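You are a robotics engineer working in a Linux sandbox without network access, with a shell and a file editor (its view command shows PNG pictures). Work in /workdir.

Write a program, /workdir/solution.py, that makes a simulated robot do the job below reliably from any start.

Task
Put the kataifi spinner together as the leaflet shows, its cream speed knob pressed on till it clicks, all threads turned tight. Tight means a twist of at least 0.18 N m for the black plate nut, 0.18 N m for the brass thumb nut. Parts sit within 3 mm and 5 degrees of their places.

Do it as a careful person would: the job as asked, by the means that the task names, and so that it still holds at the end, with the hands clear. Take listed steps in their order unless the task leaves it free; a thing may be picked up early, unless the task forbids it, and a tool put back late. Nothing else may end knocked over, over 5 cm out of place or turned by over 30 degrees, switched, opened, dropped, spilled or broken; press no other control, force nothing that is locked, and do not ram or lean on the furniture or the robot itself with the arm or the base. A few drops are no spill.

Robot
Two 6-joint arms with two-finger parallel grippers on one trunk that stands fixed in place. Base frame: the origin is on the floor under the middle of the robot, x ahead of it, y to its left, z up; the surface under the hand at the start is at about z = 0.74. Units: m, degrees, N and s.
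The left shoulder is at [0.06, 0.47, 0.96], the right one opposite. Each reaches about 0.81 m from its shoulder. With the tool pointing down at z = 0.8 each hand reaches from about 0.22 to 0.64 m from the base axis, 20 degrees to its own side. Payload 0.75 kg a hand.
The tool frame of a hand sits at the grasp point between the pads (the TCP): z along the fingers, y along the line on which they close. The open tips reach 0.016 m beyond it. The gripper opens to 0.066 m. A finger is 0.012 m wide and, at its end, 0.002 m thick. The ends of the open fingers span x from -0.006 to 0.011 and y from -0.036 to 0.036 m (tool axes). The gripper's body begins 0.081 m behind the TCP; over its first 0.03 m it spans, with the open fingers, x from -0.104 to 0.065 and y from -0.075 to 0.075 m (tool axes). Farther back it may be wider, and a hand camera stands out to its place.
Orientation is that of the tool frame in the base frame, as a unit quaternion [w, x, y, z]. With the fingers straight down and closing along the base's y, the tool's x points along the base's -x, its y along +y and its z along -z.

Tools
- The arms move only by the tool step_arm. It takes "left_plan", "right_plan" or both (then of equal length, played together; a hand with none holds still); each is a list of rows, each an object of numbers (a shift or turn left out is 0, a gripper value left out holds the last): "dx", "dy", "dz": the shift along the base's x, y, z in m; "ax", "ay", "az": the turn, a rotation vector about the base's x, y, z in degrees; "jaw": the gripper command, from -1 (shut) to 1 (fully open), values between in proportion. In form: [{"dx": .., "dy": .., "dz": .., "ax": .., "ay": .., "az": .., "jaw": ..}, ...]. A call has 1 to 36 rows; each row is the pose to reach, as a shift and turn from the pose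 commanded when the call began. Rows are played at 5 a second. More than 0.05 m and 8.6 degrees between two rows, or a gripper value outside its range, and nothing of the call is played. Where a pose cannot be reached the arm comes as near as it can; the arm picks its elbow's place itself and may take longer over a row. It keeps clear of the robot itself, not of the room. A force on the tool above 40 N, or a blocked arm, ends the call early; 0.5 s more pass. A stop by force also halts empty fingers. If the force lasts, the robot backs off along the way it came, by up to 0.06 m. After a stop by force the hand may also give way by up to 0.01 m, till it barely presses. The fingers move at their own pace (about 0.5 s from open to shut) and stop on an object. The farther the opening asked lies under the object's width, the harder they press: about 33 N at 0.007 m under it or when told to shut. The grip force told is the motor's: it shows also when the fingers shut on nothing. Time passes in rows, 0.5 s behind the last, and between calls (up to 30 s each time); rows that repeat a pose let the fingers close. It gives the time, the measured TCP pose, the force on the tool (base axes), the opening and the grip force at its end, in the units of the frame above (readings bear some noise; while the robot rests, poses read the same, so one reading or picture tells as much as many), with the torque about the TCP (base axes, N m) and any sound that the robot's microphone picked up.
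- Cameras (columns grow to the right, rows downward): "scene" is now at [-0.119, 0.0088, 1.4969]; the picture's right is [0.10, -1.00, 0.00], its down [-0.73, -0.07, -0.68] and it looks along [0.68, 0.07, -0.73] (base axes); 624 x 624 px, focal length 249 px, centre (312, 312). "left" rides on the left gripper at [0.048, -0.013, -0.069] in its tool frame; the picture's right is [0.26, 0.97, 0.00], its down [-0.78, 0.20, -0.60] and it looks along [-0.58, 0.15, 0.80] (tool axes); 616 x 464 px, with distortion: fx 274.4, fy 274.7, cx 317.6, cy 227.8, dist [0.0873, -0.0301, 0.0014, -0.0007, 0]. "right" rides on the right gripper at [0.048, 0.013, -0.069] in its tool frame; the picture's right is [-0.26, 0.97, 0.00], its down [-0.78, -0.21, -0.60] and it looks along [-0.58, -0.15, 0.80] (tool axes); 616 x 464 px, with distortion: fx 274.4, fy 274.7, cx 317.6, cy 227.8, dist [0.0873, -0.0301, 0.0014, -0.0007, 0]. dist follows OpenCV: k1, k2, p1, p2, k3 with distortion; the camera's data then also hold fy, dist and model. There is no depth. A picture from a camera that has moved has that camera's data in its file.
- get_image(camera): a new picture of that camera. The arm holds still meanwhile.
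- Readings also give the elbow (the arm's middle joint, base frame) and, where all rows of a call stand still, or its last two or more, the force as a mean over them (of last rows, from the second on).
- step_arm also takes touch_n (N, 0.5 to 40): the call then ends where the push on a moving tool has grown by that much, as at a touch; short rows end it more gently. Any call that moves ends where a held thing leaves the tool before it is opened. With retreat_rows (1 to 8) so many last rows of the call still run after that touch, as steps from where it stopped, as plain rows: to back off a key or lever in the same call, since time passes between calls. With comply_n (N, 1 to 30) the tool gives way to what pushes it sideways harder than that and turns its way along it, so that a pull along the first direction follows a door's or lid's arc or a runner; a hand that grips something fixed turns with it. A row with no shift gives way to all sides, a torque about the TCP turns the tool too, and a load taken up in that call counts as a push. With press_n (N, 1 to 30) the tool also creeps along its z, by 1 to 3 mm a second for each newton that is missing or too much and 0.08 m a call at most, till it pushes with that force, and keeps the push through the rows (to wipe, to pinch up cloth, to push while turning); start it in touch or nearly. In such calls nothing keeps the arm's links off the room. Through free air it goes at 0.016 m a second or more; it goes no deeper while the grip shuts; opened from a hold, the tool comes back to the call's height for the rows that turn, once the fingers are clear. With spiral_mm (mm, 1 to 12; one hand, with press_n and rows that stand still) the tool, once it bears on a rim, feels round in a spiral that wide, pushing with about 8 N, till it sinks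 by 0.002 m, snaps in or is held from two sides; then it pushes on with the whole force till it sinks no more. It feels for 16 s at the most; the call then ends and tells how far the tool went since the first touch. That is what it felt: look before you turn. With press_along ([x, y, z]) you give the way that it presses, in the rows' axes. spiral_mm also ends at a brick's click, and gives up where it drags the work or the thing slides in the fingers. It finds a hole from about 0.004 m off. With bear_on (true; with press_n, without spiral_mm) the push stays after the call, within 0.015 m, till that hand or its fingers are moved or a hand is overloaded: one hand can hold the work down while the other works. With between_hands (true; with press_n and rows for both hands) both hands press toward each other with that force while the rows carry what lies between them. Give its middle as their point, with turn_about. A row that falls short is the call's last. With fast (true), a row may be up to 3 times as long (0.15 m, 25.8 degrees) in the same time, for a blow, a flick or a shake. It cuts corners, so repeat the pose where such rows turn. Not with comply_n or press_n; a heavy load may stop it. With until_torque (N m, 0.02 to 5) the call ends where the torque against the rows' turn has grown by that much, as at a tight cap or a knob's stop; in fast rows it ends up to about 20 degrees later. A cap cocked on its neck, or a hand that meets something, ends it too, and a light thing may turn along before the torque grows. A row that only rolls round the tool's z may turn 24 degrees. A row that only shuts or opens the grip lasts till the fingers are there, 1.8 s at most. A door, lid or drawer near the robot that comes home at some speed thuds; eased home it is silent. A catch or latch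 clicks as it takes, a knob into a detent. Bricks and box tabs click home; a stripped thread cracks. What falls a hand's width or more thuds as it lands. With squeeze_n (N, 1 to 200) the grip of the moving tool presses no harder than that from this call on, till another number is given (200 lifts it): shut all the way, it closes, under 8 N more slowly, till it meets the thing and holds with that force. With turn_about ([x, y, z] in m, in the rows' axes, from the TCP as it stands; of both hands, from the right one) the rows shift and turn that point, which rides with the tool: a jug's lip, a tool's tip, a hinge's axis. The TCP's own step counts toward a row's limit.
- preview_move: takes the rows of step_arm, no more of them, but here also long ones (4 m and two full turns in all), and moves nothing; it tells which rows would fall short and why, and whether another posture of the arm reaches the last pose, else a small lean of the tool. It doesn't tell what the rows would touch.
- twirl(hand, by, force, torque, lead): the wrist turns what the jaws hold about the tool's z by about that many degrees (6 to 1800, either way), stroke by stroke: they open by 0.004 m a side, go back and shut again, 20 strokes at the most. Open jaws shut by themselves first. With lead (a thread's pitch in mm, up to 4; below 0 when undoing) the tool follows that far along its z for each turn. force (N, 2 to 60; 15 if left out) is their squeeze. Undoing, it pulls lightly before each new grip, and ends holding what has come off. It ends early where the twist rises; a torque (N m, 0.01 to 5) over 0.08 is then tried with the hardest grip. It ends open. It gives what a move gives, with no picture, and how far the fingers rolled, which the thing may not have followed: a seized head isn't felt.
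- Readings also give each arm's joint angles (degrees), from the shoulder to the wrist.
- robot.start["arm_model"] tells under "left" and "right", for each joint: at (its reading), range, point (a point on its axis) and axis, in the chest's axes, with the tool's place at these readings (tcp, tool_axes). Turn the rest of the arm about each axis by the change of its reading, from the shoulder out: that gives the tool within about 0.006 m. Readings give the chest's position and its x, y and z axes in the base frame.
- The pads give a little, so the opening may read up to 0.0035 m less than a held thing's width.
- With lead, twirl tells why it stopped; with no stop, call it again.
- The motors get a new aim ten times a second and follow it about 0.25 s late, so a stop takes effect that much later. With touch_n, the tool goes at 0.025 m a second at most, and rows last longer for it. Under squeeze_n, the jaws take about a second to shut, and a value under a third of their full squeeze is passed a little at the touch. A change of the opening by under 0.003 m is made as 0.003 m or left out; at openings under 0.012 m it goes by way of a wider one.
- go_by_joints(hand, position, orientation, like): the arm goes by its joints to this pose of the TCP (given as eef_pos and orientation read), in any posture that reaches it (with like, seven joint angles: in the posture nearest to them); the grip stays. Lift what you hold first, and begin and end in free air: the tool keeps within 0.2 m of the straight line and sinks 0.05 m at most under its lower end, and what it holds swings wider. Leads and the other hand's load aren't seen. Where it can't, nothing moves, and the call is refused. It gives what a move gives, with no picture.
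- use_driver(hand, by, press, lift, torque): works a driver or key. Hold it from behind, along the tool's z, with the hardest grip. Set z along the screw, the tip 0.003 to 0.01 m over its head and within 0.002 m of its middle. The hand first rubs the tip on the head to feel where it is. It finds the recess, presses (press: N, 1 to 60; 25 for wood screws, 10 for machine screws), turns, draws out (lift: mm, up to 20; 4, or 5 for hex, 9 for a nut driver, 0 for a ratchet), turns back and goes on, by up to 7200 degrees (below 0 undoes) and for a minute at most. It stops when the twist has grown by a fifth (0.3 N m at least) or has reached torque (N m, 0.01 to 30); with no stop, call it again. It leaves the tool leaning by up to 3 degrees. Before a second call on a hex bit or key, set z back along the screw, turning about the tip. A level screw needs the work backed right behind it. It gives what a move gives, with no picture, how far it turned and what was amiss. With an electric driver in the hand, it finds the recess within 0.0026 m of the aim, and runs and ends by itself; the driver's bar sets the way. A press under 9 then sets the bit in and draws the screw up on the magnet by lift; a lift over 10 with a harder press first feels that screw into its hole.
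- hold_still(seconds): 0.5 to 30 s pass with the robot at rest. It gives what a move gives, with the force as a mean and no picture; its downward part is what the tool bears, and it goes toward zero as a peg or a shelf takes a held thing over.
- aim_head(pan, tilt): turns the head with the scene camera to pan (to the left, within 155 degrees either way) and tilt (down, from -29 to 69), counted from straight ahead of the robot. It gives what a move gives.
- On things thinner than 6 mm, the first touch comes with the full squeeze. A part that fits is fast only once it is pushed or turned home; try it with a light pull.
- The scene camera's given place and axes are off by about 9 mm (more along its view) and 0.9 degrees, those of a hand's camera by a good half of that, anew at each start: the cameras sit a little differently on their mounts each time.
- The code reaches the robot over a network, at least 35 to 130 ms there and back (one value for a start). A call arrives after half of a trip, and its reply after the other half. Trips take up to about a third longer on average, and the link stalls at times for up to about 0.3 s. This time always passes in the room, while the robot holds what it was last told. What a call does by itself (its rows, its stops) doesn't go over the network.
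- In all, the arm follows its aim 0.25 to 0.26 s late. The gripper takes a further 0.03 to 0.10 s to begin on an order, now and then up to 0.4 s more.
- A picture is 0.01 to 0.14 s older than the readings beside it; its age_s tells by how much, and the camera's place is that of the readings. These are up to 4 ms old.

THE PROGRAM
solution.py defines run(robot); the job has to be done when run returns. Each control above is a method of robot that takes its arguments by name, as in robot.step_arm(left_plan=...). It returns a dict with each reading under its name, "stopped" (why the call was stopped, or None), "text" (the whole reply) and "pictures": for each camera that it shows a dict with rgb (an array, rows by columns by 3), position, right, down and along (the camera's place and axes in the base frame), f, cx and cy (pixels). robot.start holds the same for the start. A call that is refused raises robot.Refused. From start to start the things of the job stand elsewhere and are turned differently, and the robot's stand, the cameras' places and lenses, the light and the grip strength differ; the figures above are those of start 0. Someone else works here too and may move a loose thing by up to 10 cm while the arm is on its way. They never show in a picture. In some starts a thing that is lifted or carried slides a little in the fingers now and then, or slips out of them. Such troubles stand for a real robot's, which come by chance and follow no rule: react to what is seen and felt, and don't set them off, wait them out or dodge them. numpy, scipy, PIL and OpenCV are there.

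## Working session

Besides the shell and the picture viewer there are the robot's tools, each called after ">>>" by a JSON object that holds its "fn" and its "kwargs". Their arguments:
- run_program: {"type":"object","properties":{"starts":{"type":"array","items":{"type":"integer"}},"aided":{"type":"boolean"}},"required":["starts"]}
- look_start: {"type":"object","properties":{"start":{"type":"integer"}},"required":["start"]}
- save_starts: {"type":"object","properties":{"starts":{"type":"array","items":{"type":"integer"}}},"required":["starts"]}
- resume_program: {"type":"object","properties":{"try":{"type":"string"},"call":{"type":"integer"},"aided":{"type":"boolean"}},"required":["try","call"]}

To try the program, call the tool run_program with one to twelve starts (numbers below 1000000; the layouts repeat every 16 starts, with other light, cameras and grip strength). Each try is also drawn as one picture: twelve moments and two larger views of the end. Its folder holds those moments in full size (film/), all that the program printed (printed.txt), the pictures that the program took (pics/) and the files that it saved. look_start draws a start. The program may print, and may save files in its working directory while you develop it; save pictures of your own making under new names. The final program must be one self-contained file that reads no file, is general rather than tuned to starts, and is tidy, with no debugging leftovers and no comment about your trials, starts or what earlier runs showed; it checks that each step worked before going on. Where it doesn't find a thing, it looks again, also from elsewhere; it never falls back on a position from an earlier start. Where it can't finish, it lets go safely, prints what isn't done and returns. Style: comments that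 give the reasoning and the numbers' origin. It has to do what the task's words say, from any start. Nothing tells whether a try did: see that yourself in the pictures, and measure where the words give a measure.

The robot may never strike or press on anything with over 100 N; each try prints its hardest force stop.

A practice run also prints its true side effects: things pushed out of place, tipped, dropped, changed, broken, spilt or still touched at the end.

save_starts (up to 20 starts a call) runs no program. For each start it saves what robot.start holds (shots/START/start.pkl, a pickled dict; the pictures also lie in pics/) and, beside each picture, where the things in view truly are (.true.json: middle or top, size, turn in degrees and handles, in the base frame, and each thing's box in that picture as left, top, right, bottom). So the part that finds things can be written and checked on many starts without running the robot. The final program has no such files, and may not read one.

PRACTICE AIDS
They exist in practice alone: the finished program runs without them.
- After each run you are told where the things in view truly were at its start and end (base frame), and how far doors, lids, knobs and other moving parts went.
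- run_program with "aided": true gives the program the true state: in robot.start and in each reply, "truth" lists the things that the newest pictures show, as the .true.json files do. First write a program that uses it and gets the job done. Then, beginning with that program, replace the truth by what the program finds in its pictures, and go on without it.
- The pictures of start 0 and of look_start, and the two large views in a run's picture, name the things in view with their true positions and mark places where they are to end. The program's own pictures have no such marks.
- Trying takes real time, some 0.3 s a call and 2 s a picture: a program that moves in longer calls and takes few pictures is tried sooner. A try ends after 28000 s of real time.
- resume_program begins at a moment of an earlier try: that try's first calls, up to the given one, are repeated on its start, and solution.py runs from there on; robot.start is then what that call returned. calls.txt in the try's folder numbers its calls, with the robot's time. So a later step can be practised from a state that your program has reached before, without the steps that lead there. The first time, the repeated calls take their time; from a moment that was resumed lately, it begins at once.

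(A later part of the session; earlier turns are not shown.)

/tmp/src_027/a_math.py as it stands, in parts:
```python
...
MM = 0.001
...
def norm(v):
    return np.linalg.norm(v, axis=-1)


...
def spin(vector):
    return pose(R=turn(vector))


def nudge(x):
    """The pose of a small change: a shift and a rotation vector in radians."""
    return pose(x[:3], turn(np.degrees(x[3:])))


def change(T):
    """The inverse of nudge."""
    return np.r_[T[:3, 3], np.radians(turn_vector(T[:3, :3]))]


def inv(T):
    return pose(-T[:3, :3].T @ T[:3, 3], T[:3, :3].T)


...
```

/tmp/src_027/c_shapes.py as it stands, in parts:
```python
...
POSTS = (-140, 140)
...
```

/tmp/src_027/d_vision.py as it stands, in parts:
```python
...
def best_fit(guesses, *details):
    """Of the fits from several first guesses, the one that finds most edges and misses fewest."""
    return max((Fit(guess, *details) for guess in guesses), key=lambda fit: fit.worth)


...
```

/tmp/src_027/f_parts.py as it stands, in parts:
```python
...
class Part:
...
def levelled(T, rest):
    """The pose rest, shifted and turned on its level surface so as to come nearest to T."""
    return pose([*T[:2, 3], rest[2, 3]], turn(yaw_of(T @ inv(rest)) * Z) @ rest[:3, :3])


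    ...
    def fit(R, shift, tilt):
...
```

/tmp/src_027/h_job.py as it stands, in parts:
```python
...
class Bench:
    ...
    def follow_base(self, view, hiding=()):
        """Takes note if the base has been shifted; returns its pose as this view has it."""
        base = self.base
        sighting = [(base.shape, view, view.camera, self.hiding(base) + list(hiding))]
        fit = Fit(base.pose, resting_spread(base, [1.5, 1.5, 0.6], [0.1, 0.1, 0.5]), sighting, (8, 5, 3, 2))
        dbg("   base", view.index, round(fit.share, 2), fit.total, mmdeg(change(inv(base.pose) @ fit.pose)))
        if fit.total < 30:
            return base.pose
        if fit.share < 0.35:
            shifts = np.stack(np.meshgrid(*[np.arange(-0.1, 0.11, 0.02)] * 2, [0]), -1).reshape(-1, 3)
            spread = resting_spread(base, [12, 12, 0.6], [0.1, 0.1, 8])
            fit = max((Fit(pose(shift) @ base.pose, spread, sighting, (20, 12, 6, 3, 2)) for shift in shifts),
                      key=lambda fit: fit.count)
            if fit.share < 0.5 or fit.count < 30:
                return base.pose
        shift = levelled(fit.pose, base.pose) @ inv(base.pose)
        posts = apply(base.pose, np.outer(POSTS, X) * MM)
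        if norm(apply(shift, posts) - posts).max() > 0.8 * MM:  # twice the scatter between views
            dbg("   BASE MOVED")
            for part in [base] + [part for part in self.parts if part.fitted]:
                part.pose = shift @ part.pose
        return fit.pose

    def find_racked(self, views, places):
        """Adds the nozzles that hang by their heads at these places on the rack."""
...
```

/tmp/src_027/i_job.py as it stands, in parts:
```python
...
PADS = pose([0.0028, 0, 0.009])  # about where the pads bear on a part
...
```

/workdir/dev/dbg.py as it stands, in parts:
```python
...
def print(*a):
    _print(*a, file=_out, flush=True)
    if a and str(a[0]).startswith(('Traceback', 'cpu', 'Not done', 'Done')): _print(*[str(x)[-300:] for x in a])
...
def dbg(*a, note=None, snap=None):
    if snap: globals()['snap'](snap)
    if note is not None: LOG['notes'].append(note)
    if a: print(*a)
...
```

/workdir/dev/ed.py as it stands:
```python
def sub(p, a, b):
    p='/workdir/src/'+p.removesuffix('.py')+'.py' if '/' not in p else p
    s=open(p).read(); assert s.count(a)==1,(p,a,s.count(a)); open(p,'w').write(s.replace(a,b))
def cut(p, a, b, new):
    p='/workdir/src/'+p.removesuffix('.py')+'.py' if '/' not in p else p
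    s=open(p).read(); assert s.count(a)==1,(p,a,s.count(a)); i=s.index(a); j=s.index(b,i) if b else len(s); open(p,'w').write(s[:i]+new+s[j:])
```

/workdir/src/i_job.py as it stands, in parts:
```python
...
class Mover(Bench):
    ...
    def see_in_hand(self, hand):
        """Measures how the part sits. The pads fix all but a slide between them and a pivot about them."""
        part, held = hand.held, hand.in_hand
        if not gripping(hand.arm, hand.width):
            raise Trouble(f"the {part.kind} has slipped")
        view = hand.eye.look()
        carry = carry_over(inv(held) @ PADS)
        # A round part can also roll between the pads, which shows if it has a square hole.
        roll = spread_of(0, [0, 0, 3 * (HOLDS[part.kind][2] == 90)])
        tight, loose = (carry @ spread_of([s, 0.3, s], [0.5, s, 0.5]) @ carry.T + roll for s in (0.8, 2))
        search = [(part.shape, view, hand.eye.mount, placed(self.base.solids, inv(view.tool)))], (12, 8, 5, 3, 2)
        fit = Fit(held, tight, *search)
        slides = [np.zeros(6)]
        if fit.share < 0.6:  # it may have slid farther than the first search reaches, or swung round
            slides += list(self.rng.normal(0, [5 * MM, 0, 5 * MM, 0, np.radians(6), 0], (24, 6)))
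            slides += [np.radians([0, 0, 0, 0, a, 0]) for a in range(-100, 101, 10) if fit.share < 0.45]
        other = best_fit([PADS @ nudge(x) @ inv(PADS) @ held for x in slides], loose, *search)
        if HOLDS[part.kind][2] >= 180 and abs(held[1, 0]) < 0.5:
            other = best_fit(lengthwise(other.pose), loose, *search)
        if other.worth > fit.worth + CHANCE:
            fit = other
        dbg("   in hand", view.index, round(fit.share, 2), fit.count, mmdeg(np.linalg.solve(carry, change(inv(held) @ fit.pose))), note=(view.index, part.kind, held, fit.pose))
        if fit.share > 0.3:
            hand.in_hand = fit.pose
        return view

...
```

```bash
cd /workdir
grep -n "class Fit" -A62 src/d_vision.py; grep -n "def lengthwise" -A8 src/*.py; grep -n "def overlap" -A8 src/*.py;  grep -n "^LONG\|^CAPS\|^CHANCE" src/*.py
```

```text
169:class Fit:
170-    """A pose fitted to pictures. Each sighting is the shape, a view, its camera's pose in
171-    the frame in which the pose is wanted, and the solids in that frame that may hide it.
172-
173-    spread is the covariance of the first guess, in the shape's own axes. Afterwards
174-    share tells how many of the total edge points in sight were found where they should be.
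175-    """
176-
177-    def __init__(self, guess, spread, sightings, reaches):
178-        self.pose, prior = guess, np.linalg.inv(spread)
179-        for reach in reaches:
180-            found = [view.find_edges(shape, inv(camera) @ self.pose, reach, placed(hiding, inv(camera)))
181-                     for shape, view, camera, hiding in sightings]
182-            width = max(0.45, reach / 4)
183-            for _ in range(4):
184-                miss, J, weight = map(np.concatenate, zip(*(
185-                    self.misses(shape, view, inv(camera) @ self.pose, *edges)
186-                    for (shape, view, camera, _), edges in zip(sightings, found))))
187-                robust = weight / (1 + (miss / width) ** 2) ** 2 / width**2
188-                self.information = J.T @ (robust[:, None] * J)
189-                slope = J.T @ (robust * miss) + prior @ change(inv(guess) @ self.pose)
190-                self.pose = self.pose @ nudge(-np.linalg.solve(self.information + prior, slope))
191-        self.count = int(((np.abs(miss) < 1) & (weight > 0)).sum())
192-        self.total, self.share = len(miss), self.count / max(len(miss), 1)
193-        self.worth = 3 * self.count - self.total
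194-
195-    @staticmethod
196-    def misses(shape, view, T, index, planes, weight):
197-        """How many pixels each edge point lies off its line, and how that changes with the pose."""
198-        points = shape.outline(inv(T)[:3, 3])[0][index]
199-        U = apply(T, points)
200-        miss = (U * planes).sum(1) / U[:, 2]
201-        slope = (planes - miss[:, None] * Z) / U[:, 2:] @ T[:3, :3]
202-        return view.K[0, 0] * miss, view.K[0, 0] * np.c_[slope, np.cross(points, slope)], weight
203-
204-
205-def best_fit(guesses, *details):
206-    """Of the fits from several first guesses, the one that finds most edges and misses fewest."""
207-    return max((Fit(guess, *details) for guess in guesses), key=lambda fit: fit.worth)
208-
209-
210-def lengthwise(T):
211-    """A long part's pose, slid either way: its long edges fit wherever it is along them."""
212-    return [T @ pose(x * MM * X) for x in range(-24, 25, 4)]
213-
214-
215-def spread_of(shift, rotation):
216-    """A covariance from standard deviations in mm and degrees, one or three of each."""
217-    return np.diag(np.r_[np.broadcast_to(shift, 3) * MM, np.radians(np.broadcast_to(rotation, 3))] ** 2)
218-
219-
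220-def carry_over(T):
221-    """Turns a small change, given in the axes of T, into the axes in which T is given."""
222-    R = T[:3, :3]
223-    return np.block([[R, np.cross(T[:3, 3], R.T).T], [np.zeros((3, 3)), R]])
224-
225-
226-def cover_teal(view, guess, spread, rng):
227-    """The base's pose in the camera at which its box covers most teal and least else."""
228-    # About 20 samples along the base, out to half a metre from where it should be.
229-    step = int(np.clip(view.K[0, 0] * 0.016 / norm(guess[:3, 3]), 3, 14))
230-    pixels = view.grid(step).reshape(-1, 2)
231-    pixels = pixels[norm(pixels - view.pixels(guess[:3, 3])) < 31 * step]
src/d_vision.py:210:def lengthwise(T):
src/d_vision.py-211-    """A long part's pose, slid either way: its long edges fit wherever it is along them."""
src/d_vision.py-212-    return [T @ pose(x * MM * X) for x in range(-24, 25, 4)]
src/d_vision.py-213-
src/d_vision.py-214-
src/d_vision.py-215-def spread_of(shift, rotation):
src/d_vision.py-216-    """A covariance from standard deviations in mm and degrees, one or three of each."""
src/d_vision.py-217-    return np.diag(np.r_[np.broadcast_to(shift, 3) * MM, np.radians(np.broadcast_to(rotation, 3))] ** 2)
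src/d_vision.py-218-
src/f_parts.py:213:def overlap(a, b):
src/f_parts.py-214-    """Whether two parts would have to share their room."""
src/f_parts.py-215-    if a.kind == b.kind and norm(a.middle - b.middle) < 7 * MM:
src/f_parts.py-216-        return True
src/f_parts.py-217-    return any(((apply(p.pose, np.r_[p.shape.skin, [p.shape.middle]]) @ N.T - d).max(1) < -2 * MM).any()
src/f_parts.py-218-               for p, q in ((a, b), (b, a)) for N, d in q.solids)
src/f_parts.py-219-
src/f_parts.py-220-
src/f_parts.py-221-def find_parts(kind, count, views, known, low, high, floor=TABLE, fallen=True):
src/c_shapes.py:242:LONG, CAPS = tuple(FALLEN_SHAPES), ("plate nut", "thumb nut", "knob")
src/d_vision.py:166:CHANCE = 8  # the worth that a freer fit can gain by luck: that of three more edge points found
```

```bash
cd /workdir; sed -n '/^class Arm/,$p' src/b_arm.py
```

```text
class Arm:
    """Moves one arm. Its methods speak of true joints: the readings plus the offsets."""

    def __init__(self, link, hand):
        self.link, self.hand = link, hand
        self.offsets = np.zeros(6)
        self.root = np.eye(4)  # how the whole arm stands off its drawn place
        self.edges = np.array([-FRICTION, FRICTION])  # the lead needed to go down, up
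        self.command = None  # the commanded pose, where it is known
        self.load = 0
        self.signs = np.array([-SIDE[hand], 1, 1, -SIDE[hand], 1, -SIDE[hand]])

    def reading(self, name):
        return self.link.readings[f"{self.hand}_{name}"]

    def read_joints(self, T=None):
        """The joint readings, refined by the tool's pose, which is told more finely."""
        q = self.signs * np.array(self.reading("joint angles"))[[0, 1, 3, 4, 5, 6]]
        if T is None:
            R = Rotation.from_quat(np.roll(self.reading("orientation"), -1)).as_matrix()
            T = pose(self.reading("eef_pos"), R)
        F = forward(self.hand, q)
        miss = np.r_[T[:3, 3] - F[:3, 3], np.radians(turn_vector(T[:3, :3] @ F[:3, :3].T))]
        weight = 1 / np.repeat([0.05 * MM, np.radians(0.035)], 3)
        J = jacobian(self.hand, q) * weight[:, None]
        return q + np.linalg.solve(J.T @ J + np.eye(6) / 0.05**2, J.T @ (miss * weight))

    @property
    def joints(self):
        return self.read_joints() + self.offsets

    @property
    def tool(self):
        return self.forward(self.joints)

    @property
    def opening(self):
        return self.reading("opening")

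    def forward(self, q):
        return self.root @ forward(self.hand, q)

    def inverse(self, T):
        return inverse(self.hand, inv(self.root) @ T)

    def aim_for(self, q, way):
        """The joint command that brings the arm to q, coming from q - way."""
        share = np.clip(way / 0.06, -1, 1) / 2 + 0.5
        lead = self.edges[0] * (1 - share) + self.edges[1] * share
        own, carried = (SAG * torque for torque in weight_torques(self.hand, q, self.load))
        lead += 0.45 * np.abs(carried) * (2 * share - 1)  # a load adds to the friction, too
        return q - self.offsets - own - carried + lead

    def send(self, aim):
        """One short move by go_by_joints, which is absolute and steadier than rows."""
        T = forward(self.hand, aim)
        quaternion = np.roll(Rotation.from_matrix(T[:3, :3]).as_quat(), 1)
        reply = self.link.call("go_by_joints", hand=self.hand, position=T[:3, 3].tolist(),
                               orientation=quaternion.tolist(),
                               like=np.insert(aim * self.signs, 2, 0).tolist())
        self.command = None if reply["stopped"] else T
        return reply

    def step(self, q, learn=True):
        """A short move to q. In free air, what it misses by corrects the next one."""
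        way = q - self.joints
        reply = self.send(self.aim_for(q, way))
        if learn:
            miss = np.clip(q - self.joints, -0.5, 0.5) * (np.abs(way) > 0.04)
            self.edges += miss * np.where([way < 0, way > 0], 0.55, 0.15)
        return reply

    def play(self, aims, **options):
        """Plays joint commands as rows of step_arm; tells why it was stopped, if it was."""
        if self.command is None:
            self.send(self.aim_for(self.joints, np.zeros(6)))
        poses = [forward(self.hand, aim) for aim in aims]
        while poses:
            start = self.command
            if start is None:
                return "the arm did not come to rest"
            turns = [turn_vector(T[:3, :3] @ start[:3, :3].T) for T in poses[:36]]
            # A rotation vector is unique only under half a turn.
            n = next((k for k, t in enumerate(turns) if norm(t) > 150), len(turns))
            rows = [dict(zip(("dx", "dy", "dz", "ax", "ay", "az"), np.r_[(T - start)[:3, 3], t].tolist()))
                    for T, t in zip(poses[:n], turns)]
            reply = self.link.call("step_arm", **{f"{self.hand}_plan": rows}, **options)
            self.command, poses = poses[n - 1], poses[n:]
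            if reply["stopped"] or "out of reach" in reply["text"]:
                self.command = None
                return reply["stopped"] or "a pose was out of reach"
        return None

    def follow(self, path, pace=1.0, **options):
        """Goes through the true joints in path, at this share of the rows' top speed."""
        here, aims = self.joints, []
        last = forward(self.hand, self.aim_for(here, np.zeros(6)))
        for q in path:
            n = int(np.ceil(max(np.abs(q - here).max() / 10 / max(pace, 1), 1)))
            while True:
                leg = [self.aim_for(here + (q - here) * k / n, (q - here) / n) for k in range(1, n + 1)]
                poses = [last] + [forward(self.hand, aim) for aim in leg]
                # A row may be 50 mm and 8.6 degrees long; the first also takes up the friction.
                size = max(max(norm((B - A)[:3, 3]) / 0.04, norm(turn_vector(B[:3, :3] @ A[:3, :3].T)) / 7.5)
                           for A, B in zip(poses, poses[1:]))
                if size <= pace or n > 200:
                    break
                n = max(n + 1, int(n * min(size / pace, 2)))
            aims, here, last = aims + leg, q, poses[-1]
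        if self.command is not None:
            first = forward(self.hand, aims[0])
            gap = change(inv(self.command) @ first)
            if max(norm(gap[:3]) / 0.049, np.degrees(norm(gap[3:])) / 8.5) > (3 if pace > 1 else 1):
                self.command = None
        return self.play(aims, **options, **({"fast": True} if pace > 1 else {}))

    def slide(self, T, pace=0.35, learn=True):
        """Takes the tool along a straight line to T, to within about a millimetre."""
        here = self.tool
        way = change(inv(here) @ T)
        n = int(max(norm(way[:3]) / 0.012, np.degrees(norm(way[3:])) / 6)) + 1
        path = self.inverse(np.array([here @ nudge(way * k / n) for k in range(1, n + 1)]))
        if np.isnan(path).any():
            raise Trouble("a place is out of reach")
        stopped = self.follow(path, pace) if n > 1 else self.step(path[-1], learn)["stopped"]
        if stopped:
            raise Trouble(stopped)

    def descend(self, T, sideways, points=np.zeros((1, 3))):
        """Comes down on T in short steps, each of which corrects the next, until the points (in
        the tool's frame) are less than sideways off. The joints' friction is the same only
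        while they keep their direction, so after a miss it starts anew from above."""
        for attempt in range(5):
            if attempt or not 0.008 < (self.tool - T)[2, 3] < 0.018:
                self.slide(raised(T, 0.014))
            for height in (9 * MM, 6 * MM, 3 * MM, 0):
                if (self.tool - T)[2, 3] > height + 1 * MM:
                    self.slide(raised(T, height))
            if norm((apply(self.tool, points) - apply(T, points))[:, :2]).max() < sideways * (1 + 0.2 * attempt):
                return

    def downward(self):
        """The direction in the readings' axes in which the tool truly goes straight down."""
        T = forward(self.hand, self.read_joints())
        moved = [self.forward(inverse(self.hand, pose(MM * axis) @ T) + self.offsets) for axis in (X, Y, Z)]
        return unit(np.linalg.solve((np.array(moved) - self.tool)[:, :3, 3].T, -Z))

    def press(self, force, way=0, firm=False, **options):
        """Creeps straight down, by way at least if nothing stops it, until it pushes with this force."""
        self.command, along = None, self.downward()
        if firm:  # the soft joints give way aslant, so for a straight push the command has to go aslant, too
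            J = jacobian(self.hand, self.read_joints())[:3]
            slanted = unit(J @ (SAG * (J.T @ along)))
            force, along = force * slanted @ along, slanted
        # It creeps about 3 mm in a row's time, and the first rows only take up the joints' friction.
        plan = {f"{self.hand}_plan": [{}] * min(int(way / 0.003) + 6, 36)}
        return self.link.call("step_arm", **plan, press_n=float(force), press_along=along.tolist(), **options)

    def set_opening(self, width, **options):
        jaw = float(np.clip(2 * width / FULL_OPENING - 1, -1, 1))
        if self.link.call("step_arm", **{f"{self.hand}_plan": [{"jaw": jaw}]}, **options)["stopped"]:
            self.command = None


class Link:
    """The robot, with the newest readings and all that the microphone has heard."""

    def __init__(self, robot):
        self.robot, self.readings, self.heard = robot, robot.start, []

    def call(self, name, **arguments):
        try:
            reply = getattr(self.robot, name)(**arguments)
        except self.robot.Refused as refusal:
            raise Trouble(f"{name} was refused: {refusal}") from None
        if "left_eef_pos" in reply:
            self.readings = reply
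            self.heard += str(reply.get("heard", "")).replace(",", " ").split()
        return reply
```

```bash
cd /workdir; n=$(grep -n "TROUBLE the thumb nut does not" runs/027_start74/dbg.txt | cut -d: -f1); sed -n "$((n-42)),$((n+32))p" runs/027_start74/dbg.txt | grep -v "^   confirm\|==\|>>" | cut -c1-125
```

```text
   bore thumb nut 219 209
pick thumb nut left 0.0 lean 10 cam low [-60.  43.  74.   1.  52.   0.] 43
   closed 0.0261 26.7 [-0.8 -0.1  0.4  0.  -0.3  0.1]
   in hand 173 0.78 14 [ 0.6  0.  -0.3 -0.   0.1  0. ]
   in hand 174 0.89 16 [-0.  -0.   0.2  0.  -0.1 -0. ]
   base 174 0.29 24 [ 1.1  0.2 -0.  -0.  -0.  -0.3]
      at [-0.4 -0.4 15.2 -0.1  0.3  0.1] [5.9, -4.3, 8.9]
      at [-0.4 -0.4 15.2 -0.1  0.3  0.1] [3.9, -1.0, 6.5]
      at [ 0.5 -0.1 13.5 -0.5  0.8 -1.4] [-9.1, 4.7, 3.2]
   in hand 175 0.88 15 [-0.1 -0.1 -1.8  0.1 -0.2 -0. ]
      at [ 0.7  0.  15.3 -0.4  1.  -1.4] [-9.1, 4.7, 3.2]
   in hand 176 0.94 16 [ 0.   0.  -0.1  0.  -0.  -0. ]
   base 176 0.25 20 [ 1.6  0.1  0.  -0.  -0.  -0.4]
      at [-1.5 -1.1 15.  -0.3  0.4 -0.2] [4.1, -2.9, 7.6]
      at [-1.4 -1.1 15.  -0.3  0.4 -0.2] [3.9, -2.5, 6.1]
      at [-2.3 -0.6 15.  -0.7  1.3  1.1] [13.4, -7.9, 9.4]
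   in hand 177 0.88 15 [ 0.  -0.  -0.1  0.  -0.1 -0. ]
      at [-2.3 -0.6 15.1 -0.7  1.4  1.1] [13.4, -7.9, 9.4]
   in hand 178 0.88 15 [ 0.1 -0.  -0.2  0.   0.  -0. ]
   base 178 0.26 19 [ 1.3  0.2  0.  -0.  -0.  -0.4]
      at [-0.1 -0.2 15.3 -0.2  0.1 -0. ] [-0.7, -0.1, 7.0]
      at [-0.1 -0.2 15.4 -0.1  0.2  0. ] [-2.9, 1.3, 6.8]
      at [-1.4 -1.  15.2 -0.8  1.7  1.2] [8.7, -7.3, 7.0]
   in hand 179 0.82 14 [-0.1 -0.   0.1  0.1 -0.1 -0. ]
      at [-1.5 -1.  15.2 -0.7  1.8  1.2] [8.7, -7.3, 7.0]
   in hand 180 0.76 13 [ 0.   0.   0.1  0.  -0.  -0. ]
   base 180 0.32 19 [ 1.6  0.2  0.  -0.  -0.  -0.4]
      at [-0.9 -0.3 15.2 -0.2  0.4  0. ] [5.3, -4.0, 7.9]
      at [-1.1 -0.7 15.2 -0.4  0.5 -0.1] [-8.0, 5.8, 5.0]
      at [-2.2 -1.4 15.  -1.   1.5  1.3] [14.1, -8.2, 7.7]
   in hand 181 0.88 15 [-0.1 -0.   0.1  0.  -0.  -0. ]
      at [-2.3 -1.3 15.  -1.   1.6  1.3] [14.1, -8.2, 7.7]
TROUBLE the thumb nut does not go into its place 
   in hand 182 0.76 13 [ 0.   0.  -0.2  0.  -0.  -0. ]
   in hand 183 0.76 13 [ 0.1 -0.  -0.1  0.   0.1 -0. ]
      at [-0.1 -0.1  2.3 -0.1 -0.   0.1] [-9.9, 5.2, 2.2]
      at [-0.4 -1.9  1.  -0.4  0.1  0.1] [-8.6, 3.8, 7.3]
   in hand 184 0.94 16 [ 0.1  0.1 -0.1 -0.   0.1  0. ]
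      at [-0.3 -2.   1.2 -0.4  0.   0.1] [-8.6, 3.8, 7.3]
choose thumb nut 0.3 ('left', 'thumb nut', 'direct')
   bore thumb nut 236 218
pick thumb nut left 0.3 lean 15 cam low [-25.  43.  84. -18.  56. 106.] 43
   closed 0.0255 26.2 [-0.1  0.9  0.6  0.1 -0.1  0.5]
   in hand 187 0.76 13 [-0.3 -0.1 -0.3  0.  -0.  -0. ]
   in hand 188 0.89 16 [ 0.1  0.  -0.2  0.  -0.1 -0. ]
   base 188 0.13 31 [ 0.1 -0.3 -0.   0.   0.   0.1]
      at [-0.3 -0.3 15.2 -0.1  0.3 -0. ] [-1.3, 2.2, 6.5]
      at [-0.4 -0.4 15.2 -0.1  0.3 -0. ] [-1.8, 2.8, 6.3]
      at [-1.9  0.9 14.9 -1.   0.8  0.2] [13.1, -7.3, 8.5]
   in hand 189 0.89 16 [-0.1  0.   0.2 -0.  -0.   0. ]
      at [-2.1  0.8 14.7 -1.1  0.8  0.2] [13.1, -7.3, 8.5]
   in hand 190 0.83 15 [ 0.1 -0.  -0.2  0.   0.1 -0. ]
   base 190 0.13 31 [ 1.4 -0.7 -0.   0.  -0.  -0. ]
      at [-0.1 -0.3 15.  -0.1  0.1  0.1] [-0.9, 1.1, 7.3]
      at [-0.2 -0.3 15.  -0.   0.1  0.1] [-1.3, 1.5, 5.7]
      at [-1.8 -1.7 14.7 -1.1  1.2  0.7] [12.2, -6.3, 8.0]
   in hand 191 0.89 16 [-0.1  0.1  0.  -0.  -0.   0. ]
      at [-1.8 -1.8 14.7 -1.1  1.2  0.7] [12.2, -6.3, 8.0]
```

```bash
cd /workdir; n=$(grep -n "TROUBLE the thumb nut does not" runs/027_start74/dbg.txt | cut -d: -f1); sed -n "$((n+33)),$((n+62))p" runs/027_start74/dbg.txt | grep -v "^   confirm\|==\|>>\|stroke" | cut -c1-125; grep -n "MOVED" runs/027_start74/dbg.txt | wc -l; grep "^   base" runs/027_start74/dbg.txt | awk '{print $2,$3,$4,$5,$6,$7,$8}' | tail -32 | tr '\n' ';'; echo; grep "SEAT sleeve\|SEAT hopper" runs/027_start74/dbg.txt | cut -c1-140; cat dev/t20.py; cat dev/t6.py | head -30
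```

```text
   in hand 192 0.83 15 [ 0.1 -0.1 -0.1  0.   0.1 -0. ]
   base 192 0.24 29 [ 1.2 -0.3 -0.   0.  -0.  -0.1]
      at [-0.6 -1.1 14.8 -0.1  0.6  0.1] [8.2, -5.2, 9.9]
      at [-0.6 -1.1 14.8 -0.1  0.5  0.1] [6.3, -3.3, 6.9]
      at [-0.6 -1.9 14.9 -1.1  1.1  1.6] [13.4, -6.8, 8.1]
   in hand 193 0.83 15 [-0.1  0.1  0.1  0.  -0.1 -0. ]
      at [-0.7 -2.  14.8 -1.1  1.2  1.6] [13.4, -6.8, 8.1]
   in hand 194 0.83 15 [ 0.  -0.1 -0.   0.   0.  -0. ]
   base 194 0.13 31 [-0.1  0.1 -0.  -0.  -0.  -0. ]
      at [ 0.1 -1.3 14.8 -0.3  0.2  0. ] [0.9, 0.3, 5.4]
      at [ 0.  -1.3 14.8 -0.3  0.2  0. ] [3.2, 1.4, 6.1]
      at [-1.6  3.1  7.6 -0.6  0.9  1.1] [5.0, -4.6, 2.9]
   in hand 195 0.83 15 [ 0.   0.  -0.1  0.  -0.  -0. ]
      at [-1.6  3.1  7.7 -0.6  0.9  1.1] [5.0, -4.6, 2.9]
   base 196 0.57 28 [ 1.2 -2.8 -0.4 -0.  -0.   0.3]
   SEAT thumb nut 196 0.1 3 [ 0.   0.3  6.2  0.1 -0.1  0. ] TRUE(-140,-0,143.0) tilt 0 yaw -46 base [0.517, 0.005],-88.0
   base 197 0.74 31 [ 1.7 -3.3 -0.5 -0.   0.   0.1]
   BASE MOVED
   SEAT thumb nut 197 0.81 25 [-0.3  0.   7.4  0.3 -0.1 -0. ] TRUE(-140,-0,143.0) tilt 0 yaw -46 base [0.517, 0.005],-88.0
tighten thumb nut left 240 lean 5
8
105 0.89 37 [-0.5 -0.1 -0.1 -0.;109 0.57 7 [ 0.1 0.6 0.4;111 0.81 37 [-0. 0.6 0.1 0.;115 0.0 0 [0. 0. 0. 0.;117 0.86 35 [-0.4 -0.5 -0.1 0.;121 0.77 22 [-0.2 0. -0.5 -0.;123 0.75 51 [-0.3 -0.2 -0.2 0.;127 0.56 27 [ 0.3 -0.2 -0.;129 0.86 63 [ 0.1 -0.3 0.;138 0.56 9 [-0.7 0. -0.4 -0.;140 0.89 37 [ 0.5 0.4 -0.;155 0.75 12 [-0.2 0. 0. 0.;157 0.92 73 [-0.1 0.1 -0.1 0.;161 0.87 15 [-0.4 0.5 -0. -0.;163 0.62 8 [-0.3 0.1 0. 0.;164 0.63 35 [-1.1 2.8 0.2 0.;174 0.29 24 [ 1.1 0.2 -0.;176 0.25 20 [ 1.6 0.1 0.;178 0.26 19 [ 1.3 0.2 0.;180 0.32 19 [ 1.6 0.2 0.;188 0.13 31 [ 0.1 -0.3 -0.;190 0.13 31 [ 1.4 -0.7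 -0.;192 0.24 29 [ 1.2 -0.3 -0.;194 0.13 31 [-0.1 0.1 -0. -0.;196 0.57 28 [ 1.2 -2.8 -0.4;197 0.74 31 [ 1.7 -3.3 -0.5;198 0.56 25 [-0.3 -0.1 0.1 -0.;202 0.0 0 [0. 0. 0. 0.;204 0.78 18 [ 0.4 1.4 0.;208 0.25 12 [-0.5 -0. -0. -0.;210 0.64 25 [-0.3 -1.8 -0.5 -0.;211 0.63 19 [-0.4 0.4 0. -0.;
   SEAT sleeve 81 0.96 43 [ 0.1 -0.1  0.6 -0.1  0.   0. ] TRUE(-140,1,50.0) tilt 0 yaw -17 base [0.517, 0.005],-88.0
   SEAT sleeve 92 0.89 41 [-0.4 -0.1  0.9  0.7  0.6  0. ] TRUE(139,0,50.0) tilt 0 yaw 100 base [0.517, 0.005],-88.0
   SEAT hopper 157 0.96 225 [ 0.4  1.3  0.7  0.4  0.1 -0.1] TRUE(0,1,122.0) tilt 0 yaw -180 base [0.517, 0.005],-88.0
# crops of a kind's part in given views, by truth position:  t20.py RUN NAME i j ...
from S import *
L=load(sys.argv[1]); name=sys.argv[2]; ims=[]
b=[o for o in L['truth0'] if o['name']=='spinner base'][0]; yb=b['yaw']+180*(abs(wrap(b['yaw']-yaw_of(L['base'])))>90); M=L['base']@inv(flat(*b['centre'][:2],TABLE,yb))
for i in map(int,sys.argv[3:]):
    v=L['view'](i); t=L['calls'][L['views'][i]['call']-1][2].get('truth') or []
    for o in t:
        if KIND.get(o['name'])==name:
            print(i,{k:o[k] for k in o if k in('centre','tilt','yaw','size')})
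            ims.append(crop(v,apply(M,o['centre']),max(o['size'])*.9,200))
while len(ims)%5: ims.append(ims[0]*0)
cv2.imwrite('/workdir/v/a.png',np.vstack([np.hstack(ims[k:k+5]) for k in range(0,len(ims),5)])[...,::-1])
from S import *
import sys
ims=[]
for a in sys.argv[1:]:
    if not a.isdigit(): L=load(a); continue
    i=int(a); v=L['view'](i); im=bright(v).copy(); im[v.blocked>0]=(im[v.blocked>0]*.8+[0,0,50]).astype(np.uint8)
    for n in L['notes']:
        if n[0]==i: draw(im,v,SHAPES[n[1]],inv(v.mount)@n[3])
    cv2.putText(im,str(i),(5,25),0,.8,(255,255,0),2); ims.append(cv2.resize(im,None,fx=.62,fy=.62,interpolation=cv2.INTER_AREA))
while len(ims)%3: ims.append(ims[0]*0)
cv2.imwrite('/workdir/v/a.png',np.vstack([np.hstack(ims[k:k+3]) for k in range(0,len(ims),3)])[...,::-1])
```

```bash
cd /workdir; cat > dev/basestat.py <<'E'
import glob,re,sys,numpy as np
rows=[]
for f in sorted(glob.glob(f'/workdir/runs/{sys.argv[1]}/dbg.txt')):
    L=open(f).read().split('\n'); cum=np.zeros(3); out=[]
    for i,l in enumerate(L):
        m=re.match(r'   base (\d+) ([\d.]+) (\d+) \[(.*)\]',l)
        if m:
            v=np.array(m[4].split(),float); d=v[[0,1,5]]; moved='MOVED' in L[i+1]
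            ctx='seat' if 'SEAT' in L[i+1+moved] else 'put'
            rows.append((float(m[2]),int(m[3]),*(cum+d),ctx=='put'))
            if moved: cum=cum+d; out.append(f'{ctx[0]}{m[1]}:{float(m[2]):.1f}/{m[3]}({cum[0]:.1f},{cum[1]:.1f},{cum[2]:.1f})')
    print(f[-15:-8],' '.join(out[:9]),len(out))
R=np.array(rows); e=np.hypot(R[:,2],np.abs(R[:,3])+np.abs(R[:,4])*2.44)
for put in (1,0):
  for lo,hi in((10,20),(20,30),(30,45),(45,70),(70,999)):
    for s0,s1 in((.35,.7),(.7,1.01)):
        k=(R[:,1]>=lo)&(R[:,1]<hi)&(R[:,0]>=s0)&(R[:,0]<s1)&(R[:,5]==put)
        if k.sum(): print('put' if put else 'seat',lo,hi,s0,k.sum(),np.percentile(e[k],[50,90,100]).round(1))
E
python dev/basestat.py '027*'
```

```text
start64 p52:0.6/78(0.6,-0.3,0.1) s60:1.0/45(-0.3,-0.1,0.1) 2
start65 s36:0.9/49(0.0,0.7,-0.1) p53:0.7/50(0.5,-0.2,0.0) s61:0.8/50(-0.1,0.4,0.1) p76:0.7/41(0.8,0.3,0.0) s84:0.9/37(-0.4,-0.2,-0.1) s96:0.9/37(-0.1,0.1,0.1) s137:0.7/36(0.9,0.2,-0.1) 7
start66 s49:0.9/50(-0.7,-0.8,0.0) p53:1.0/44(-0.6,-0.2,0.1) s61:1.0/37(-0.1,-0.8,0.1) s72:0.9/49(0.2,0.6,0.1) p76:0.8/39(0.9,0.1,-0.1) p94:0.6/43(0.2,0.5,-0.2) s96:0.7/54(0.3,-0.7,0.0) s102:0.9/38(-0.2,-0.2,-0.1) s108:0.8/43(0.9,0.1,-0.1) 12
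start67 s77:0.8/40(-0.5,1.0,0.0) s88:0.9/69(-0.3,0.0,0.1) p110:0.7/75(0.0,-0.8,0.0) s130:0.9/40(-0.4,0.0,0.1) s204:0.8/40(0.4,-1.0,0.2) s211:0.6/33(-0.1,-0.6,-0.1) s229:0.9/32(0.8,-0.8,0.0) 7
start68 p32:0.7/36(0.4,0.4,0.1) s34:0.9/41(-0.5,0.0,-0.1) p56:0.8/36(0.2,0.3,0.0) p63:0.8/46(-0.0,0.9,-0.2) s65:0.9/40(-0.2,0.4,0.0) s76:0.8/50(0.5,-0.0,0.0) s88:0.9/40(-0.3,0.3,-0.1) p126:0.8/45(0.4,0.6,-0.2) s136:0.8/69(0.8,-0.3,-0.1) 13
start69 s75:0.7/47(-1.2,0.8,0.1) s76:0.8/52(-0.1,0.4,0.1) s77:0.7/38(-0.8,1.0,-0.1) s83:0.8/47(-0.9,0.5,0.1) s89:0.9/39(0.1,0.8,-0.1) s95:0.8/44(-0.1,0.0,-0.3) s112:0.7/70(0.0,0.5,-0.1) s137:0.9/37(0.0,-0.5,-0.1) s156:0.7/33(-1.1,1.1,-0.1) 10
start70 p86:0.7/55(0.3,0.8,-0.2) s88:0.7/50(-0.8,0.0,-0.1) s100:0.8/54(0.5,0.0,-0.1) s106:0.8/38(-0.3,0.3,0.0) s118:0.9/36(0.5,-0.2,0.1) s124:0.8/37(-0.1,0.0,-0.1) s153:0.9/39(0.6,-0.3,0.0) s166:1.0/31(-0.4,-0.1,-0.1) 8
start71 p32:0.8/55(1.2,-0.1,0.0) s34:0.9/72(0.1,0.0,-0.1) s45:0.8/71(-0.3,0.5,0.1) s69:0.7/92(0.5,0.2,0.0) s101:0.7/49(-0.3,0.3,0.1) p117:0.8/68(0.4,-0.1,0.0) s125:0.8/38(-0.7,0.3,-0.1) s136:0.9/37(0.2,0.6,0.0) p173:0.7/30(-0.0,-0.5,0.2) 10
start72 s49:0.9/33(-0.7,0.3,-0.1) p53:0.7/78(-0.1,-0.6,-0.1) s55:0.6/99(-0.5,-0.0,0.0) s61:0.9/44(-0.8,-0.8,-0.2) s124:0.9/35(-0.8,-0.5,-0.4) s193:0.7/35(-0.9,-1.1,-0.2) 6
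start73 s53:0.7/98(0.3,-0.6,-0.1) p128:0.8/40(1.0,-0.1,-0.2) s138:0.7/66(0.0,-0.4,-0.1) s238:0.8/40(-1.2,-0.2,0.1) s245:0.6/39(0.5,-0.4,0.1) p265:0.5/37(0.8,-1.2,-0.2) s267:0.6/30(0.5,-0.6,0.0) 7
start74 s75:0.8/32(-1.0,0.4,0.0) s81:0.9/36(-0.1,-0.5,0.0) s92:0.9/42(-1.0,-0.6,0.0) s98:0.8/55(-0.2,-0.3,-0.2) s111:0.8/37(-0.2,0.3,-0.1) s117:0.9/35(-0.6,-0.2,-0.2) s164:0.6/35(-1.7,2.6,-0.4) s197:0.7/31(-0.0,-0.7,-0.3) 8
start75  0
put 10 20 0.35 12 [0.7 1.5 2. ]
put 10 20 0.7 48 [0.8 1.5 1.8]
put 20 30 0.35 12 [0.9 1.3 2. ]
put 20 30 0.7 29 [0.6 1.1 1.8]
put 30 45 0.35 11 [1.  1.8 1.9]
put 30 45 0.7 12 [0.7 1.  1.2]
put 45 70 0.35 1 [1.3 1.3 1.3]
put 45 70 0.7 6 [1.  1.3 1.4]
put 70 999 0.35 3 [0.8 0.8 0.8]
put 70 999 0.7 3 [0.7 0.8 0.8]
seat 10 20 0.35 11 [0.6 1.3 1.4]
seat 10 20 0.7 20 [0.6 1.3 2. ]
seat 20 30 0.35 19 [0.9 2.1 2.5]
seat 20 30 0.7 13 [0.8 1.4 1.6]
seat 30 45 0.35 18 [0.8 1.6 4. ]
seat 30 45 0.7 85 [0.6 1.2 1.7]
seat 45 70 0.35 5 [0.8 1.7 1.8]
seat 45 70 0.7 47 [0.7 1.1 1.9]
seat 70 999 0.35 6 [0.6 0.9 1. ]
seat 70 999 0.7 15 [0.6 0.8 1.1]
```

```bash
cd /workdir/dev; cat ed.py; python - <<'E'
from ed import *
# 1. swings need a good fit
sub('i_job','''        if fit.share < 0.6:  # it may have slid farther than the first search reaches, or swung round
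            slides += list(self.rng.normal(0, [5 * MM, 0, 5 * MM, 0, np.radians(6), 0], (24, 6)))
            slides += [np.radians([0, 0, 0, 0, a, 0]) for a in range(-100, 101, 10) if fit.share < 0.45]
        other = best_fit([PADS @ nudge(x) @ inv(PADS) @ held for x in slides], loose, *search)
''','''        if fit.share < 0.6:  # it may have slid farther than the first search reaches
            slides += list(self.rng.normal(0, [5 * MM, 0, 5 * MM, 0, np.radians(6), 0], (24, 6)))
        other = best_fit([PADS @ nudge(x) @ inv(PADS) @ held for x in slides], loose, *search)
        if other.share < 0.45:  # or swung round; but so wide a search always finds some edges, so it has to find many
            swung = best_fit([PADS @ spin(a * Y) @ inv(PADS) @ held for a in range(-100, 101, 10)], loose, *search)
            other = swung if swung.share > 0.65 and swung.count >= 14 else other
''')
# 2. base filter
cut('h_job','''        shift = levelled(fit.pose, base.pose) @ inv(base.pose)
''','''        return fit.pose

    def find_racked''','''        seen = change(inv(base.pose) @ levelled(fit.pose, base.pose))
        # At the posts, good views scatter by up to 2 mm and poor ones by 4; within that they are averaged.
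        moved = norm(seen[:2]) + max(POSTS) * MM * abs(seen[5]) > (2 if fit.share > 0.7 else 4.5) * MM
        dbg("   BASE MOVED") if moved else None
        shift = base.pose @ nudge(seen * (1 if moved else 0.25)) @ inv(base.pose)
        for part in [base] + [part for part in self.parts if part.fitted]:
            part.pose = shift @ part.pose
''')
E
grep -n "def follow_base" -A28 ../src/h_job.py | tail -14
```

```text
def sub(p, a, b):
    p='/workdir/src/'+p.removesuffix('.py')+'.py' if '/' not in p else p
    s=open(p).read(); assert s.count(a)==1,(p,a,s.count(a)); open(p,'w').write(s.replace(a,b))
def cut(p, a, b, new):
    p='/workdir/src/'+p.removesuffix('.py')+'.py' if '/' not in p else p
    s=open(p).read(); assert s.count(a)==1,(p,a,s.count(a)); i=s.index(a); j=s.index(b,i) if b else len(s); open(p,'w').write(s[:i]+new+s[j:])
204-        seen = change(inv(base.pose) @ levelled(fit.pose, base.pose))
205-        # At the posts, good views scatter by up to 2 mm and poor ones by 4; within that they are averaged.
206-        moved = norm(seen[:2]) + max(POSTS) * MM * abs(seen[5]) > (2 if fit.share > 0.7 else 4.5) * MM
207-        dbg("   BASE MOVED") if moved else None
208-        shift = base.pose @ nudge(seen * (1 if moved else 0.25)) @ inv(base.pose)
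209-        for part in [base] + [part for part in self.parts if part.fitted]:
210-            part.pose = shift @ part.pose
211-        return fit.pose
212-
213-    def find_racked(self, views, places):
214-        """Adds the nozzles that hang by their heads at these places on the rack."""
215-        for rack in self.loose("rack"):
216-            parts = [Part("nozzle", rack.pose @ pose(np.array([x, y, RACK_TOP - NOZZLE_NECK]) * MM)) for x, y in places]
217-            brass = np.array([colour_at(views, "brass", part.top - 3 * MM * Z, 6 * MM) for part in parts])
```

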